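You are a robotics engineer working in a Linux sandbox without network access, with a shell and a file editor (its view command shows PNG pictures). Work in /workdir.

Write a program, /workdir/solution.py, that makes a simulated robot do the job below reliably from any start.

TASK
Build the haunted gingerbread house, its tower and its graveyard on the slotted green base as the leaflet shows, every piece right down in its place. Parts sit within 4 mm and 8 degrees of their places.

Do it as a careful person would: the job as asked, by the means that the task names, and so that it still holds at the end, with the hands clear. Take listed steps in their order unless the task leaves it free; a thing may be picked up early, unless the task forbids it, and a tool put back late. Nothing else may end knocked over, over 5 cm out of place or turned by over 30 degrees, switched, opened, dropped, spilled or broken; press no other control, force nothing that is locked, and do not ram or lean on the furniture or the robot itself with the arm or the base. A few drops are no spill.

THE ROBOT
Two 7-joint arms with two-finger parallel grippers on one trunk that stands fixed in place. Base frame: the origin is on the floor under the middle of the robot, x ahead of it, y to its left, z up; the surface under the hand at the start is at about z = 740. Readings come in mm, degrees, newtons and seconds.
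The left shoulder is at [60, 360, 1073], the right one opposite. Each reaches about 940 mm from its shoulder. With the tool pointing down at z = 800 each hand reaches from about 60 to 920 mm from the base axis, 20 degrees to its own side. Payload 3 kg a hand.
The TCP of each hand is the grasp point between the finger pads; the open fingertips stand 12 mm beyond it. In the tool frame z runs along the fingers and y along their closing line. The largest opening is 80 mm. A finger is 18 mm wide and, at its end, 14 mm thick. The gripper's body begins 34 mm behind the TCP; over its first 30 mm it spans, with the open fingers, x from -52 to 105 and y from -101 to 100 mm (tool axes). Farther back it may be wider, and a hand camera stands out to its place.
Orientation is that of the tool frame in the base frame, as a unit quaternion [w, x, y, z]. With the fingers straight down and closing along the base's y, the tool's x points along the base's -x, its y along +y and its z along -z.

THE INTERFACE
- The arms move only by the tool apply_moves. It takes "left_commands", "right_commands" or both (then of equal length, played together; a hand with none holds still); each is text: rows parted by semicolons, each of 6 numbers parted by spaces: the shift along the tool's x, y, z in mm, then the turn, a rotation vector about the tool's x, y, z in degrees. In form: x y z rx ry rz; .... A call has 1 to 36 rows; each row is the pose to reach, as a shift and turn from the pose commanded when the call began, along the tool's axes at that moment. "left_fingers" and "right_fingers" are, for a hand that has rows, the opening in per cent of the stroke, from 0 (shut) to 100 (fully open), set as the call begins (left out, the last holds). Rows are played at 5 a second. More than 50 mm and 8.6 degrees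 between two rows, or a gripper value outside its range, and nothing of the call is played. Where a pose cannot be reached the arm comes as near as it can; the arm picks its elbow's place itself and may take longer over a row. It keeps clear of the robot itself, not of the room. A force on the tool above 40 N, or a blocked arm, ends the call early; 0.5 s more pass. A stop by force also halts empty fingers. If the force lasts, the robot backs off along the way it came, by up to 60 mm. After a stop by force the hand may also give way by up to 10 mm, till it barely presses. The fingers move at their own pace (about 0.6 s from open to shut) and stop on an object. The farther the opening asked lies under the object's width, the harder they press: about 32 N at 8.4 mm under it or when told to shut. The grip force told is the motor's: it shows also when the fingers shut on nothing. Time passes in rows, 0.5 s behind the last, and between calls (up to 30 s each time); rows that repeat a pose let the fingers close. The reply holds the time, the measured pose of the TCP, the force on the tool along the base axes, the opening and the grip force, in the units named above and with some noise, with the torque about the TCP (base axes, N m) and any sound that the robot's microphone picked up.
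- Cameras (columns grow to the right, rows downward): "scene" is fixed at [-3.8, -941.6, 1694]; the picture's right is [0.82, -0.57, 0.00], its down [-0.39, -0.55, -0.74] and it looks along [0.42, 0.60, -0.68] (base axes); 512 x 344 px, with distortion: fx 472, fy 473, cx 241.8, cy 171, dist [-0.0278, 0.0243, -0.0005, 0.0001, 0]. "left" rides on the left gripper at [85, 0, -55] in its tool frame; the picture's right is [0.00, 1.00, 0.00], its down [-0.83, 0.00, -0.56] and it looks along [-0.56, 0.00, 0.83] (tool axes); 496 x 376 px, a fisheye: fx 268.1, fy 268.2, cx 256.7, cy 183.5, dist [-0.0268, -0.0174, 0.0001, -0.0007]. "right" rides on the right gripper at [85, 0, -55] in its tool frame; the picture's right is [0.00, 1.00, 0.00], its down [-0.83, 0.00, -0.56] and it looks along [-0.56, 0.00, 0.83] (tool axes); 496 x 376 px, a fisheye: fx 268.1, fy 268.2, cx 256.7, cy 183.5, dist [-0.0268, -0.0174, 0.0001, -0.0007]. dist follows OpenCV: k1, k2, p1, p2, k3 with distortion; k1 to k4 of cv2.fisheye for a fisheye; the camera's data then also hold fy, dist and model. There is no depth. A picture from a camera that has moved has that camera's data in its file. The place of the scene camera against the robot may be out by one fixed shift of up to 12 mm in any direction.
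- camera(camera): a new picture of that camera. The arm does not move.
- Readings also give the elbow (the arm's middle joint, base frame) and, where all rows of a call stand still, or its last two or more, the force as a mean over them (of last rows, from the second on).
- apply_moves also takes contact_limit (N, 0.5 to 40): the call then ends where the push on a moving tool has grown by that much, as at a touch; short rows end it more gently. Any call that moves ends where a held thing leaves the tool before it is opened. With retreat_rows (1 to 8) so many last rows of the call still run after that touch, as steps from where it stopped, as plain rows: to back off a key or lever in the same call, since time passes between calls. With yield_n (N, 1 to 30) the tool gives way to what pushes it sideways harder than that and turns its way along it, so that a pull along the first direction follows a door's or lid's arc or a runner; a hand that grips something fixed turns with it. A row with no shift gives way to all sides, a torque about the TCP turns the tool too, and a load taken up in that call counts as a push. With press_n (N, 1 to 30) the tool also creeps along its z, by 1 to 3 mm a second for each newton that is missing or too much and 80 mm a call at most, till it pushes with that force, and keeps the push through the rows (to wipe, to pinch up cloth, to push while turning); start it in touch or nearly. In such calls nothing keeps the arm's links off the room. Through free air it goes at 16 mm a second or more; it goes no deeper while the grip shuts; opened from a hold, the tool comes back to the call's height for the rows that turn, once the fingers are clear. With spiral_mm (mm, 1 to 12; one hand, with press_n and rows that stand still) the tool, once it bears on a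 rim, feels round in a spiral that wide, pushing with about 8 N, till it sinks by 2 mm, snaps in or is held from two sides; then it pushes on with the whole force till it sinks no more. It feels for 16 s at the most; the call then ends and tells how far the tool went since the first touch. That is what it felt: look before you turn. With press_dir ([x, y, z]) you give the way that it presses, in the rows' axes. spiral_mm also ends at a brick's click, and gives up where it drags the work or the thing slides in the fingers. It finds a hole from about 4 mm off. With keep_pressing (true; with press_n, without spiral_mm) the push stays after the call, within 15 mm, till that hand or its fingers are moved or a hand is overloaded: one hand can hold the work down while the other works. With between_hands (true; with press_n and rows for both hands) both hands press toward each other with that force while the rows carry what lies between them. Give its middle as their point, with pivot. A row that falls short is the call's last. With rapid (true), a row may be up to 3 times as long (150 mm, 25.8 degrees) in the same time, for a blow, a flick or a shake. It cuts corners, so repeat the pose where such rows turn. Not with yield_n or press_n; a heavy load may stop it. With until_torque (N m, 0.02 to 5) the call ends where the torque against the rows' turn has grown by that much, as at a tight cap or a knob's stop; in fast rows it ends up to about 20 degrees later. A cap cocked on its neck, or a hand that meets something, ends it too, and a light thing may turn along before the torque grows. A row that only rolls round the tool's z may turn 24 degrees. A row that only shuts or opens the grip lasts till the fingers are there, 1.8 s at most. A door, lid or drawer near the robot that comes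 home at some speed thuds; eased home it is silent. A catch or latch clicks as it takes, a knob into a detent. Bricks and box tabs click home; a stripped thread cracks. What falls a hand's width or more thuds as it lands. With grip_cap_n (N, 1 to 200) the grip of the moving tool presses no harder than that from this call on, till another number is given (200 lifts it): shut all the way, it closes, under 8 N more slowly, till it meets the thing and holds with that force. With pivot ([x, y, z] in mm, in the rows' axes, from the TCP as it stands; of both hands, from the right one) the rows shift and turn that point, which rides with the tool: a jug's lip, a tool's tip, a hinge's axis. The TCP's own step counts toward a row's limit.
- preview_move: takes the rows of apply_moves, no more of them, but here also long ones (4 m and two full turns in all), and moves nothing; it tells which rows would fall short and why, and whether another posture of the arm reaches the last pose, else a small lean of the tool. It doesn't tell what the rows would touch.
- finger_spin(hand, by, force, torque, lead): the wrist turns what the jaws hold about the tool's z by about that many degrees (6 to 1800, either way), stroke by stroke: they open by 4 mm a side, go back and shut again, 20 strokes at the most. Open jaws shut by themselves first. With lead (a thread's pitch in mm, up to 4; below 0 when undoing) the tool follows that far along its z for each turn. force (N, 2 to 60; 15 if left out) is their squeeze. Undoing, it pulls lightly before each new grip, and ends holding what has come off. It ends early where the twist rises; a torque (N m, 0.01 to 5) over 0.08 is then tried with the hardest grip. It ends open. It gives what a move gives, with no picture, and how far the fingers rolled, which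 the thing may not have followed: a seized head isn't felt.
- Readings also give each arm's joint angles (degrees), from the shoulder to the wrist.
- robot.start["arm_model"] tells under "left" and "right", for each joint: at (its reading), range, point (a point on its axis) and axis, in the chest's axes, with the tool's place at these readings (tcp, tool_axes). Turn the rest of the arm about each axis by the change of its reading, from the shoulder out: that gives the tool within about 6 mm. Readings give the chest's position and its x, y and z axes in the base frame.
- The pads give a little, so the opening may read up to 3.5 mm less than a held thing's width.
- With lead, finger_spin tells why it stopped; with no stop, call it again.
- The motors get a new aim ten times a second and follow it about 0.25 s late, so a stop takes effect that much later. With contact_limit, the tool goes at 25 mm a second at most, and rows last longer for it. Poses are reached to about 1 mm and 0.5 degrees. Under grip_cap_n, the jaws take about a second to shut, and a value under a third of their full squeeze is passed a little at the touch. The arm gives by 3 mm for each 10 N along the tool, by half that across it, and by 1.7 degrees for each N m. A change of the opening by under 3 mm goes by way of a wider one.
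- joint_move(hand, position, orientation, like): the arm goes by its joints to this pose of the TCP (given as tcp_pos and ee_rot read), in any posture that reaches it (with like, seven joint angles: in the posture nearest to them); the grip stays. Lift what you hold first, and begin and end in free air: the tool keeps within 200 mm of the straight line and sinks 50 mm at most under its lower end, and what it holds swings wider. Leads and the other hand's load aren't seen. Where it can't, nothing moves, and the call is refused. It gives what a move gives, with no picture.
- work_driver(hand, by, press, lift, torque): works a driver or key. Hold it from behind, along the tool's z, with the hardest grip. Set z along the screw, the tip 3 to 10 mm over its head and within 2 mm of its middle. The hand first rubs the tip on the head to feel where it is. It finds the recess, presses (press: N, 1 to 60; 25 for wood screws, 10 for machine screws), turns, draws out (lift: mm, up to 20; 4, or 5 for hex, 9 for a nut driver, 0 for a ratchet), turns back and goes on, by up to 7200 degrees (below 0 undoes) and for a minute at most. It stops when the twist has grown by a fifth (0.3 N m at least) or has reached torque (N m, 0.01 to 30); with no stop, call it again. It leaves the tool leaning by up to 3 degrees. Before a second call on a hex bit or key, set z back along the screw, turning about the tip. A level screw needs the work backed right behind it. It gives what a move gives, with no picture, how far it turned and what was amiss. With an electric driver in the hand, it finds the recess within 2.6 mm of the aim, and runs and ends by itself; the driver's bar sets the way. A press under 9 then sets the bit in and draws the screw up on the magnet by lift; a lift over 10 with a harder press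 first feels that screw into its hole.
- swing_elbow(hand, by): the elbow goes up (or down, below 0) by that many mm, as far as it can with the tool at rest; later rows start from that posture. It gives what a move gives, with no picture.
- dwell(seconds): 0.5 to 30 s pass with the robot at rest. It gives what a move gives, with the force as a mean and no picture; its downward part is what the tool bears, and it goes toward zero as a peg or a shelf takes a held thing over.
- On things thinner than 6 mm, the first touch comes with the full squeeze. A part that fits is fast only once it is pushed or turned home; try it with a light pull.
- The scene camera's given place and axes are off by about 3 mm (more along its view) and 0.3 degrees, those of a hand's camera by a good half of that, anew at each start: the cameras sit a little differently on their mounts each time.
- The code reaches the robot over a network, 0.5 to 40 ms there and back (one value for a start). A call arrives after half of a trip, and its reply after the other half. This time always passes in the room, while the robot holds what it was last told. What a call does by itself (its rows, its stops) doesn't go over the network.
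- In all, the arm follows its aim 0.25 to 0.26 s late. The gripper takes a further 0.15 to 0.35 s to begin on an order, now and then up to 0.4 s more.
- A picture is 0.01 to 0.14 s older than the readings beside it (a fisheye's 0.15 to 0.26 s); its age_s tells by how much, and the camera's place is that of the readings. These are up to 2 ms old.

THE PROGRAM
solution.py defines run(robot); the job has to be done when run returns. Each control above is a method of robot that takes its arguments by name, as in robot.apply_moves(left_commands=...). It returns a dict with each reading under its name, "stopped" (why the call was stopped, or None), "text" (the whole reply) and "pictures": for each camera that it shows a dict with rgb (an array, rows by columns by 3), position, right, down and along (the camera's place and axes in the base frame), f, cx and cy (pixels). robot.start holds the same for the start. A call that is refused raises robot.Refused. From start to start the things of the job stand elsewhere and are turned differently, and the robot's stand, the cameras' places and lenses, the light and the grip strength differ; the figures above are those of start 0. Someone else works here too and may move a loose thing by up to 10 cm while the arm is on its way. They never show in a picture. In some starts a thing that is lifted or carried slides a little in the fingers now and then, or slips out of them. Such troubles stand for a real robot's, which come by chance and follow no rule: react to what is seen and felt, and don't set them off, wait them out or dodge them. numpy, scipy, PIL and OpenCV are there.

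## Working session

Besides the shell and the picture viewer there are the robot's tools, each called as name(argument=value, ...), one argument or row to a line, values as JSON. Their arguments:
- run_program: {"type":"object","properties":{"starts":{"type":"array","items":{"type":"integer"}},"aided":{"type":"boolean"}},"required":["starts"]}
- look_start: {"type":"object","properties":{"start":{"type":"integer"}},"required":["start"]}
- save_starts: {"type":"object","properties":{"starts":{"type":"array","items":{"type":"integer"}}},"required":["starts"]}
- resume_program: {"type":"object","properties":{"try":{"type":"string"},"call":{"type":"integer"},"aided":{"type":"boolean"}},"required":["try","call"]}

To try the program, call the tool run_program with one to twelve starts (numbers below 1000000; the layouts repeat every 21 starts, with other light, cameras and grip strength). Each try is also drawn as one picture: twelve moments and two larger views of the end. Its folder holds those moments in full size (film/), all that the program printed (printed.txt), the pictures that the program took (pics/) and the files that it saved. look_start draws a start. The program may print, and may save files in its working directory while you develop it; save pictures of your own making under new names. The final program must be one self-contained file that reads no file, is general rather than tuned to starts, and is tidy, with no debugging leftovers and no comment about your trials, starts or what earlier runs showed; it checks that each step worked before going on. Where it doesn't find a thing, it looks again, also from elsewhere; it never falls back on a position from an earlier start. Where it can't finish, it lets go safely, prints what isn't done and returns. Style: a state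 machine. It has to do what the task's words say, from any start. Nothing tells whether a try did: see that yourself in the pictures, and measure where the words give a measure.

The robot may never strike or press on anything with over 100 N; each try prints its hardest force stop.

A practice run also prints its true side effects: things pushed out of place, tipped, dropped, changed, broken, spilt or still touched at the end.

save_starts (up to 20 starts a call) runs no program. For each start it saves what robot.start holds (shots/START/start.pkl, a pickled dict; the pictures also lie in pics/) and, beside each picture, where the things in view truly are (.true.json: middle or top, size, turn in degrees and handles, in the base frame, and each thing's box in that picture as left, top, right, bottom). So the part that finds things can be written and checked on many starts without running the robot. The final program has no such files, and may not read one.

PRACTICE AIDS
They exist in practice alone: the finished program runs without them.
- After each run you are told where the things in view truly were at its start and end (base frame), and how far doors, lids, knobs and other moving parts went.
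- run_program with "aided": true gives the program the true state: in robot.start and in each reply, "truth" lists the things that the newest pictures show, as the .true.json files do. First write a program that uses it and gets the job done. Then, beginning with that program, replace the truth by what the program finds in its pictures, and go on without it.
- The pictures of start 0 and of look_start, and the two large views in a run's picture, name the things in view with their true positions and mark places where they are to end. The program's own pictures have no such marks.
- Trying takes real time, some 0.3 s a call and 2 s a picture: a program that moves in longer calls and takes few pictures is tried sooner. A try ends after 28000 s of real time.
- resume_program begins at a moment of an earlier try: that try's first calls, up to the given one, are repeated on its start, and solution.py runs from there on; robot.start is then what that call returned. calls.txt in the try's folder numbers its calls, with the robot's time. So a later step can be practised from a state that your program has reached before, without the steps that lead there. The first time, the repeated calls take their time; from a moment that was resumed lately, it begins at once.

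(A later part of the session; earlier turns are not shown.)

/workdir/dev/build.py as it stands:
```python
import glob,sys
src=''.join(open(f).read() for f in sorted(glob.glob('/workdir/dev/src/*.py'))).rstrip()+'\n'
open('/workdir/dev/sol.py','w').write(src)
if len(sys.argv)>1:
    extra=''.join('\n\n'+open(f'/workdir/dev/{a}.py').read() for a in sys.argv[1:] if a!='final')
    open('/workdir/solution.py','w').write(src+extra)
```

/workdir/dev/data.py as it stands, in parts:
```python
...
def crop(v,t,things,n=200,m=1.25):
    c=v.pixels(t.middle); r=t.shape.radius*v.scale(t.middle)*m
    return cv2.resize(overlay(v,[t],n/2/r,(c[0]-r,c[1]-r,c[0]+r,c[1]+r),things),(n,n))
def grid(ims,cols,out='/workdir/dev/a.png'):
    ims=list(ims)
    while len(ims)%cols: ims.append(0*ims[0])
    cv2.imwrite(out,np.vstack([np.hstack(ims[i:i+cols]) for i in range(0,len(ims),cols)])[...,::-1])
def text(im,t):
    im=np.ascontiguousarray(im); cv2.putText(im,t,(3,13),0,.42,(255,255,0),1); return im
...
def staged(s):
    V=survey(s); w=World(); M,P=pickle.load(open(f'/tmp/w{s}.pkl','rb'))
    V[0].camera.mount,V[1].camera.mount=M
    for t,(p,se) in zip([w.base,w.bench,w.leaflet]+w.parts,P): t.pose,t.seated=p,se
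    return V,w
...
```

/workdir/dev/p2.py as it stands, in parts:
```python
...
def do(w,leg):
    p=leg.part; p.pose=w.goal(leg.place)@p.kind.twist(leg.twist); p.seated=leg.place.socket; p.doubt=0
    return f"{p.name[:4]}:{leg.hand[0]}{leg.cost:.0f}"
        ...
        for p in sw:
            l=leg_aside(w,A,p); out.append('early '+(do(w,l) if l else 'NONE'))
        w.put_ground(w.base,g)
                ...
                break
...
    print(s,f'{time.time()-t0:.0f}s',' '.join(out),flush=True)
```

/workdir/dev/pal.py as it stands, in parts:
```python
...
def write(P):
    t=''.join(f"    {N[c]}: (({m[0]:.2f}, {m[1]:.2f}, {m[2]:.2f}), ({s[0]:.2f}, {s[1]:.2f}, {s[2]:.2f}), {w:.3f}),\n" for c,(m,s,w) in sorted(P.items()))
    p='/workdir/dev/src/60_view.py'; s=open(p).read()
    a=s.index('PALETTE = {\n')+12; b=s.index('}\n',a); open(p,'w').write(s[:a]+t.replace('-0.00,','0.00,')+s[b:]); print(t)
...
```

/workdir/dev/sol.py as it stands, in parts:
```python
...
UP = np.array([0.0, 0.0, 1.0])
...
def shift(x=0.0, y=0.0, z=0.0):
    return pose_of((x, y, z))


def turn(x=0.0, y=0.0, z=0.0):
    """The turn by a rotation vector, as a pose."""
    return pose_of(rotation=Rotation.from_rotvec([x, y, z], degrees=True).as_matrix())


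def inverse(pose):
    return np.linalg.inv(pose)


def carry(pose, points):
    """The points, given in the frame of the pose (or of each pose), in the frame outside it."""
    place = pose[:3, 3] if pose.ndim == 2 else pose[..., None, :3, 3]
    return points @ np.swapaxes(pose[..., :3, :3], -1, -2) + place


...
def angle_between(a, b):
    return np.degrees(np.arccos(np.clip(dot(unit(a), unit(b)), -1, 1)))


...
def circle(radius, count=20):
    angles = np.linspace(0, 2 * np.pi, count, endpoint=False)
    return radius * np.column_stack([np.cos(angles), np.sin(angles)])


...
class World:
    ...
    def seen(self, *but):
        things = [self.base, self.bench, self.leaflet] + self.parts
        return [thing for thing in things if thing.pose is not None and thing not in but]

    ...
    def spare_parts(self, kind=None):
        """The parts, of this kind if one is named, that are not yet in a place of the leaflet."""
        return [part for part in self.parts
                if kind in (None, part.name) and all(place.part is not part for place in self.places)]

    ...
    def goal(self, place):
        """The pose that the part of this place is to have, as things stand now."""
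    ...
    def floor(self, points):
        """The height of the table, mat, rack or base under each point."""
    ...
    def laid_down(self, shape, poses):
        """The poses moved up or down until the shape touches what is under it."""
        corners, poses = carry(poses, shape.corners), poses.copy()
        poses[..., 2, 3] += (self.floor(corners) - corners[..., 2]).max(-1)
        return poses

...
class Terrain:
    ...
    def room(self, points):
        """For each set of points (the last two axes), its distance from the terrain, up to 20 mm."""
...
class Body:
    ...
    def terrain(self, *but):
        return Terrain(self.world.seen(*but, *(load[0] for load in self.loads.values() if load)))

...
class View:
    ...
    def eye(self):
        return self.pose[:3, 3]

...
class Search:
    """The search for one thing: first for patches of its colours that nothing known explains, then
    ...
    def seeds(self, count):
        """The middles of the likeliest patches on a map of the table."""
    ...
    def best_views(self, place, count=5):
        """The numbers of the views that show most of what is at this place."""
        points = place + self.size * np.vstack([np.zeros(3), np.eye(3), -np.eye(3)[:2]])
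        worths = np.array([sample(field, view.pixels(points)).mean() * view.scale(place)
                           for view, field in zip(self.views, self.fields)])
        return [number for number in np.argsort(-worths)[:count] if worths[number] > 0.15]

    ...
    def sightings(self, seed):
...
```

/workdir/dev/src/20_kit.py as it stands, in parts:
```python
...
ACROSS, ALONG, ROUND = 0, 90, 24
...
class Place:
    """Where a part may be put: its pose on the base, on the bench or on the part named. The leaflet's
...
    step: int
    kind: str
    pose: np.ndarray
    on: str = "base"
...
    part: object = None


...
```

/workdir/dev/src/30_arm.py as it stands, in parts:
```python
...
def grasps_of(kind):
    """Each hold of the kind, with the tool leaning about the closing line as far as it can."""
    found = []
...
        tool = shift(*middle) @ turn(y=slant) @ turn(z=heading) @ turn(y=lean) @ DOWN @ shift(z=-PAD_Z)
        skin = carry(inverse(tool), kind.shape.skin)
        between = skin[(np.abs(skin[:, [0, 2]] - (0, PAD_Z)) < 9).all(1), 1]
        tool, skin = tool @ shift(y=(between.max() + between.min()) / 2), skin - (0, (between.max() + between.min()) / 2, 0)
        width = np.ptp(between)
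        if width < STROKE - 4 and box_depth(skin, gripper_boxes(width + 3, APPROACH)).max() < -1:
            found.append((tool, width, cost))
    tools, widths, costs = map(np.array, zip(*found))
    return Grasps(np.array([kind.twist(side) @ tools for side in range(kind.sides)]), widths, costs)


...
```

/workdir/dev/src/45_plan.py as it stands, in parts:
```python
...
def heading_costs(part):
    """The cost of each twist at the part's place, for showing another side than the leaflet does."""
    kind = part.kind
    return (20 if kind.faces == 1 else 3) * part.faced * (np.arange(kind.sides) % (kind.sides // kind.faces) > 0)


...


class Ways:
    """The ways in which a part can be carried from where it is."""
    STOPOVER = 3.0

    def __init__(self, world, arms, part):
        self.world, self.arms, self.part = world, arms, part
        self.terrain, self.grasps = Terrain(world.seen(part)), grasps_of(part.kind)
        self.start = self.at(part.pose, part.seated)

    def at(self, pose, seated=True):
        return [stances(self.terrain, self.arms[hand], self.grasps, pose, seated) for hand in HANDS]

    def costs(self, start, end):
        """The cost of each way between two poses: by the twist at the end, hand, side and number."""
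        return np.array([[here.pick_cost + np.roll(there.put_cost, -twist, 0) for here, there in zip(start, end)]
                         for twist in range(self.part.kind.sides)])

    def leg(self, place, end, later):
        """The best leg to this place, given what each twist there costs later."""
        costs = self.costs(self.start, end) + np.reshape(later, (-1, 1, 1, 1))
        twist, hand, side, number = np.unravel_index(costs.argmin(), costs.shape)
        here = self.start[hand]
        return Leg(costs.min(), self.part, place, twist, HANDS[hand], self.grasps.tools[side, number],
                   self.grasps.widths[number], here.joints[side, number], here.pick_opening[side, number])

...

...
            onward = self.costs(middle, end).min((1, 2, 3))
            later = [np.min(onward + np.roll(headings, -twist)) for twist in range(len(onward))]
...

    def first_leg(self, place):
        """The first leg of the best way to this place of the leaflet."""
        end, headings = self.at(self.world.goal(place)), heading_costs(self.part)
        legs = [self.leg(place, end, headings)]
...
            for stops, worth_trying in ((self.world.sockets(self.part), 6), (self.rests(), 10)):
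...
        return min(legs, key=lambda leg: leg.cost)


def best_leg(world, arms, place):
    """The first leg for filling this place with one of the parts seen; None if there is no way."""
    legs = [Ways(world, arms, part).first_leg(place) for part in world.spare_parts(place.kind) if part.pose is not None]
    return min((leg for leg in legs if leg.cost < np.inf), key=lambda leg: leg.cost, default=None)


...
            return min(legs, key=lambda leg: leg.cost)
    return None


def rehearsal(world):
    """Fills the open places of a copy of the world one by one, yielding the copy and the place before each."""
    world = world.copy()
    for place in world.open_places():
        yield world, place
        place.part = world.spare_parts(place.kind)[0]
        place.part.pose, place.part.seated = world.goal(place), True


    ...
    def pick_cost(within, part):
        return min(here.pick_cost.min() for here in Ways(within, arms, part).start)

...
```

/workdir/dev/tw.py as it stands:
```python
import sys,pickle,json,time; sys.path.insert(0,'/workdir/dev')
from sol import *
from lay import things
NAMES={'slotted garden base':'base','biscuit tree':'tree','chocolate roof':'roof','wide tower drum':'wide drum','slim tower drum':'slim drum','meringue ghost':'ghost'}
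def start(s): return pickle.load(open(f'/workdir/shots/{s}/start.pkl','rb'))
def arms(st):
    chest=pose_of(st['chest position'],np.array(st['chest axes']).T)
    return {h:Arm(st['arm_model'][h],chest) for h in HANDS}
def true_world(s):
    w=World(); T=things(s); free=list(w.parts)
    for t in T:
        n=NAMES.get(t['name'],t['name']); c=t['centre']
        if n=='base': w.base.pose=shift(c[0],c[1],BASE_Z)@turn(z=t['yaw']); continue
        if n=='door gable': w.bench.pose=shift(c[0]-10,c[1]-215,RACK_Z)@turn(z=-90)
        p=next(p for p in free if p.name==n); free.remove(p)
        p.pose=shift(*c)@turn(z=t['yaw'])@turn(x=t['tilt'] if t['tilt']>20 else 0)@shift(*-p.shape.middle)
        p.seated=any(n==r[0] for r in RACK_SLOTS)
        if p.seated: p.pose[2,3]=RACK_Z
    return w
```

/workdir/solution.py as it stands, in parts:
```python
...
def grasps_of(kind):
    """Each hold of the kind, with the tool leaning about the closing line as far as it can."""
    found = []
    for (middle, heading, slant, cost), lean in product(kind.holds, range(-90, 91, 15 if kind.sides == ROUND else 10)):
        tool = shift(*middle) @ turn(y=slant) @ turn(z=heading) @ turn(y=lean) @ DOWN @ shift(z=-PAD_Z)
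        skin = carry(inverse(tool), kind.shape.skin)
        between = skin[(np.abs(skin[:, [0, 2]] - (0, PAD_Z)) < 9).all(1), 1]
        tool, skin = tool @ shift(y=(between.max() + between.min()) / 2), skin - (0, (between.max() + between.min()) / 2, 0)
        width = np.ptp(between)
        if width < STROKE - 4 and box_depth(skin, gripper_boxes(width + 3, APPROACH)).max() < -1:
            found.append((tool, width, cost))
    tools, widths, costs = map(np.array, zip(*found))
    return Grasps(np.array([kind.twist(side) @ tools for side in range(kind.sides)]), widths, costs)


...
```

```bash
cd /workdir/dev; export OMP_NUM_THREADS=1 OPENBLAS_NUM_THREADS=1
cat > ed.py <<'E'
def sub(f,a,b,n=1):
    f='/workdir/dev/src/'+f; s=open(f).read(); assert s.count(a)>=1,(f,a); assert n==0 or s.count(a)==n,(f,a,s.count(a)); open(f,'w').write(s.replace(a,b))
def cut(f,a,b,new):
    "replace from the start of a up to the start of b (None: end of file)"
    f='/workdir/dev/src/'+f; s=open(f).read(); i=s.index(a); j=len(s) if b is None else s.index(b,i+1); open(f,'w').write(s[:i]+new+s[j:])
E
python - <<'E'
from ed import *
sub('20_kit.py','''    places have the number of their step and, once it is there, their part."""''','''    places have the number of their step and, once it is there, their part. Where there is no
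    socket, the part just lies."""''')
sub('20_kit.py','''    on: str = "base"
    part: object = None''','''    on: str = "base"
    socket: bool = True
    part: object = None''')
sub('30_arm.py','''    for (middle, heading, slant, cost), lean in product(kind.holds, range(-90, 91, 15 if kind.sides == ROUND else 10)):''','''    leans = range(-135, 136, 15) if kind.sides == ROUND else range(-130, 131, 10)
    for (middle, heading, slant, cost), lean in product(kind.holds, leans):''')
cut('45_plan.py','    def stopovers','def best_leg','''    def rests(self):
        """Places on level, free patches beside the base where the part can be laid, in each way and heading."""
        world, part = self.world, self.part
        patches = carry(world.bench.pose, PATCHES)
        patches[..., 2] = world.floor(patches) + 20
        middles = patches[:, 0]
        free = (np.ptp(patches[..., 2], axis=1) == 0) & (self.terrain.room(patches) > 19)
        free &= np.linalg.norm(middles - world.base.middle, axis=1) > 190
        nearest = np.min([np.linalg.norm(middles - other.middle, axis=1) for other in world.seen(part)], axis=0)
        merits = np.minimum(nearest, 130) - 0.2 * np.linalg.norm(middles - part.middle, axis=1) - 0.2 * middles[:, 0]
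        for _ in range(2):
            if free.any():
                middle = middles[free][merits[free].argmax()]
                free &= np.linalg.norm(middles - middle, axis=1) > 100
                for tilt, heading in product(part.kind.rests[bool(part.kind.peg):], range(0, 360, 60)):
                    pose = shift(*middle) @ turn(z=heading) @ turn(x=tilt) @ shift(*-part.shape.middle)
                    yield Place(0, part.name, inverse(world.bench.pose) @ world.laid_down(part.shape, pose), "bench", False)

    def by_way_of(self, stops, end, headings):
        """The first legs of the ways on which the part is let go at one of these stops and gripped anew."""
        for stop in stops:
            middle = self.at(self.world.goal(stop), stop.socket)
            onward = self.costs(middle, end).min((1, 2, 3))
            later = [np.min(onward + np.roll(headings, -twist)) for twist in range(len(onward))]
            yield self.leg(stop, middle, np.array(later) + self.STOPOVER + (stop.on == "base") + 2 * (not stop.socket))

    def first_leg(self, place, aside=False):
        """The first leg of the best way to this place of the leaflet; if aside, of one with a stop on the bench."""
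        end, headings = self.at(self.world.goal(place)), heading_costs(self.part)
        legs = [self.leg(place, end, headings + (np.inf if aside else 0))]
        sockets = [socket for socket in self.world.sockets(self.part) if socket.on == "bench" or not aside]
        if all(min(here.pick_cost.min() for here in stances) < np.inf for stances in (self.start, end)):
            for stops, worth_trying in ((sockets, 6), (self.rests(), 10)):
                if min(leg.cost for leg in legs) > worth_trying:
                    legs += self.by_way_of(stops, end, headings)
        return min(legs, key=lambda leg: leg.cost)


''')
sub('45_plan.py','''if all(min(here.pick_cost.min() for here in stances) < np.inf for stances in (self.start, end)):''','''if max(min(here.pick_cost.min() for here in self.start), min(there.put_cost.min() for there in end)) < np.inf:''')
sub('45_plan.py','''class Ways:''','''# Round patches all over the bench and beside it, each as its middle and two rings of points.
PATCHES = np.array([(np.vstack([[0, 0], circle(13, 6), circle(26, 12)]) + middle) @ np.eye(2, 3)
                    for middle in product(range(-465, 466, 15), range(-120, 121, 15))])


class Ways:''')
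cut('45_plan.py','def best_leg','def rehearsal','''def best_leg(world, arms, place):
    """The first leg for filling this place with one of the parts seen; None if there is no way."""
    legs = [Ways(world, arms, part).first_leg(place) for part in world.spare_parts(place.kind) if part.pose is not None]
    return min((leg for leg in legs if leg.cost < np.inf), key=lambda leg: leg.cost, default=None)


def leg_aside(world, arms, part):
    """The leg that puts a part aside where it is handy; None if there is none."""
    ways = Ways(world, arms, part)
    sockets = [socket for socket in world.sockets(part) if socket.on == "bench"]
    for stops in (sockets, ways.rests()):
        middles = [(stop, ways.at(world.goal(stop), stop.socket)) for stop in stops]
        legs = [ways.leg(stop, middle, min(there.pick_cost.min() for there in middle)) for stop, middle in middles]
        if any(leg.cost < np.inf for leg in legs):
            return min(legs, key=lambda leg: leg.cost)
    return None


''')
sub('45_plan.py','''    def first_leg(self, place, aside=False):
        """The first leg of the best way to this place of the leaflet; if aside, of one with a stop on the bench."""
        end, headings = self.at(self.world.goal(place)), heading_costs(self.part)
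        legs = [self.leg(place, end, headings + (np.inf if aside else 0))]
        sockets = [socket for socket in self.world.sockets(self.part) if socket.on == "bench" or not aside]
''','''    def first_leg(self, place):
        """The first leg of the best way to this place of the leaflet."""
        end, headings = self.at(self.world.goal(place)), heading_costs(self.part)
        legs = [self.leg(place, end, headings)]
''')
sub('45_plan.py','((sockets, 6), (self.rests(), 10))','((self.world.sockets(self.part), 6), (self.rests(), 10))')
s=open('p2.py').read()
s=s.replace("Ways(w,A,p).leg_to_rack()","leg_aside(w,A,p)").replace("p.seated=True; p.doubt=0","p.seated=leg.place.socket; p.doubt=0").replace("out.append(r+'>'+l.place.on)","out.append(r+'>'+(l.place.on if l.place.socket else 'lie%.0f'%angle_between(l.place.pose[:3,2],UP)))")
open('p2.py','w').write(s)
E
python build.py
(python p2.py 3 12 13 0 1 2 4 5 6 7 > /tmp/o1 2>&1 &  python p2.py 16 19 8 9 10 11 14 15 17 18 20 > /tmp/o2 2>&1; wait); cat /tmp/o1 /tmp/o2
```

```text
3 57s 22s BASE [-0. -0.  4.] n42 room -3.750747139494024 swept ['wide drum', 'spire', 'chimney'] 25s early wide:r2 early spir:r4 early chim:r0 31s **NONE window gable slim:r4 **NONE ghost tree:l6>bench tree:l2 grav:r5
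12 61s 25s BASE [0. 0. 3.] n66 room -3.7519255490334444 swept ['slim drum'] 29s early slim:r0 37s spir:r4 pump:r4 grav:r7
13 61s 8s 10s slim:r11>lie90 slim:r5(head) spir:r3 pump:r7>bench pump:r3 ghos:r6>bench ghos:l3 grav:l9>bench grav:l5
0 40s 7s 11s slim:r3 ghos:r11>bench ghos:r1 grav:r5
1 34s 7s 10s ghos:l3 grav:l7
2 33s 8s 11s grav:r5
4 34s 6s shut spir:r1 shut pump:r1 16s pump:r3 grav:r5
5 41s 7s 11s pump:r7 grav:r7
6 34s 7s 10s grav:r7
7 37s 8s 12s grav:r7
16 72s 24s BASE [0. 0. 4.] n41 room 0.0 swept ['wide drum', 'slim drum', 'pumpkin'] 27s early wide:r0 early slim:r0 early pump:r0 40s slim:r4 chim:r8 pump:r3 ghos:r13>bench ghos:r4 grav:r7
19 41s 20s BASE [0. 0. 4.] n35 room -3.747592725725326 swept ['chimney'] 23s early chim:r0 25s wide:r4(head) pump:r3 grav:r5
8 31s 8s 11s **NONE ghost grav:r5
9 35s 7s shut wide:l2 15s grav:r5
10 39s 8s 12s grav:l7
11 41s 7s 10s pump:r3 ghos:l4>bench ghos:r1 grav:l7
14 38s 7s 10s pump:r4 ghos:r4>bench ghos:l1 grav:r7
15 32s 6s 8s slim:r10>lie90 slim:r5(head) grav:r5
17 37s 7s 11s grav:r7
18 38s 7s 10s slim:r6(head) chim:r21>lie84 chim:r8>bench chim:r0 pump:r3 grav:r5
20 36s 7s 9s **NONE pumpkin grav:r5
```

```bash
cd /workdir/dev; export OMP_NUM_THREADS=1 OPENBLAS_NUM_THREADS=1
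python - <<'E'
from ed import *
sub('45_plan.py','place.part.pose, place.part.seated = world.goal(place), True','place.part.pose, place.part.seated, place.part.doubt = world.goal(place), True, 0')
E
python build.py; python why.py 8:ghost 3:ghost; python p2.py 12; python - <<'E'
from data import *
ims=[]
for s,n in ((50,'ghost'),(45,'ghost'),(55,'slim drum'),(57,'slim drum'),(62,'pumpkin'),(54,'pumpkin')):
    V,w=staged(s); t=part(w,n); S=Search(V,w,t)
    for k in (S.best_views(t.middle)*3)[:3]: ims.append(text(crop(V[k],t,w.seen(),170,1.6),f'{s} {n}'))
grid(ims,6)
E
```

```text
8:ghost [np.float64(inf), np.float64(inf)]
  counts [200, 38, 38]
     lean 22 slant 6 strain 1.0 palm/wrist/arm/finger [ 5.3 13.  15.  -1.2]
     lean 22 slant 6 strain 1.0 palm/wrist/arm/finger [ 3.2 13.  15.  -1.2]
     lean 36 slant 6 strain 0.4 palm/wrist/arm/finger [ 3.8 13.  15.  -2.2]
     lean 22 slant 9 strain 0.5 palm/wrist/arm/finger [11.7 13.  15.  -2.7]
3:ghost [np.float64(inf), np.float64(0.4)]
  counts [250, 232, 232]
     lean 7 slant 0 strain 0.0 palm/wrist/arm/finger [16.5 13.  15.   3.4]
     lean 8 slant 0 strain 0.0 palm/wrist/arm/finger [16.5 13.  15.   3.1]
     lean 8 slant 0 strain 0.0 palm/wrist/arm/finger [12.5 13.  15.   3.1]
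     lean 7 slant 0 strain 0.0 palm/wrist/arm/finger [16.5 13.  15.   2.5]
12 46s 8s 12s spir:r8>lie31 spir:r0 pump:r5 grav:l4 grav:l8>bench grav:l5
```

View /workdir/dev/a.png

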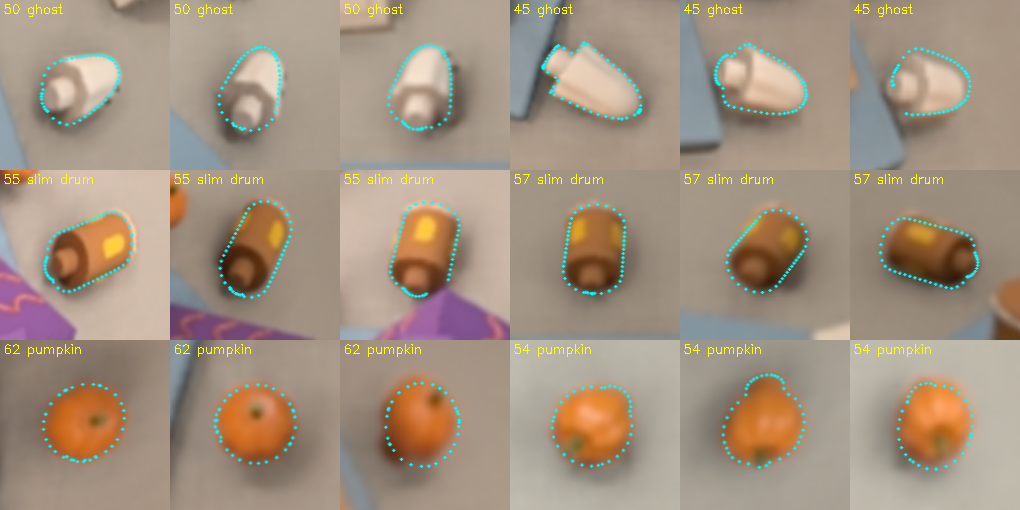

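```bash
cd /workdir/dev; export OMP_NUM_THREADS=1 OPENBLAS_NUM_THREADS=1
python - <<'E'
from data import *
import copy
ims=[]
for s,n in ((62,'pumpkin'),(62,'spire'),(58,'spire')):
    V,w=staged(s); t=part(w,n); S=Search(V,w,t); c=t.middle
    F=sorted(S.sightings(S.seeds(1)[0]),key=lambda f:-f.worth)
    up=next(f for f in F if angle_between(f.pose[:3,2],UP)<5)
    for f in (F[0],up):
        print(s,n,'tilt %.0f'%angle_between(f.pose[:3,2],UP),f.pose[:3,3].round(1),'worth %.2f e%.2f fill%.2f ar%.2f mk%.2f'%(f.worth,f.verdict.edges,f.fill,f.verdict.around,f.marked),carry(inverse(w.bench.pose),f.pose[:3,3]).round())
        t.pose=f.pose
        for k in (S.best_views(c)*3)[:3]: ims.append(text(crop(V[k],t,w.seen(),170,1.3),f'{s} {n}'))
grid(ims,6)
E
```

```text
62 pumpkin tilt 147 [ 664.  -460.7  764. ] worth 0.83 e0.70 fill0.69 ar0.00 mk0.00 [418. -67.  -0.]
62 pumpkin tilt 0 [ 667.6 -463.4  749.4] worth 0.76 e0.55 fill0.60 ar0.00 mk0.20 [420. -63. -15.]
62 spire tilt 26 [ 796.  -328.1  757.9] worth 0.79 e0.64 fill0.72 ar0.07 mk0.00 [285.  65.  -7.]
62 spire tilt 0 [ 792.3 -329.   761.6] worth 0.74 e0.54 fill0.78 ar0.06 mk0.00 [286.  62.  -3.]
58 spire tilt 0 [ 568.8 -172.1  761.4] worth 0.70 e0.50 fill0.73 ar0.00 mk0.00 [ 231. -163.   -3.]
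58 spire tilt 0 [ 568.8 -172.1  761.4] worth 0.70 e0.50 fill0.73 ar0.00 mk0.00 [ 231. -163.   -3.]
```

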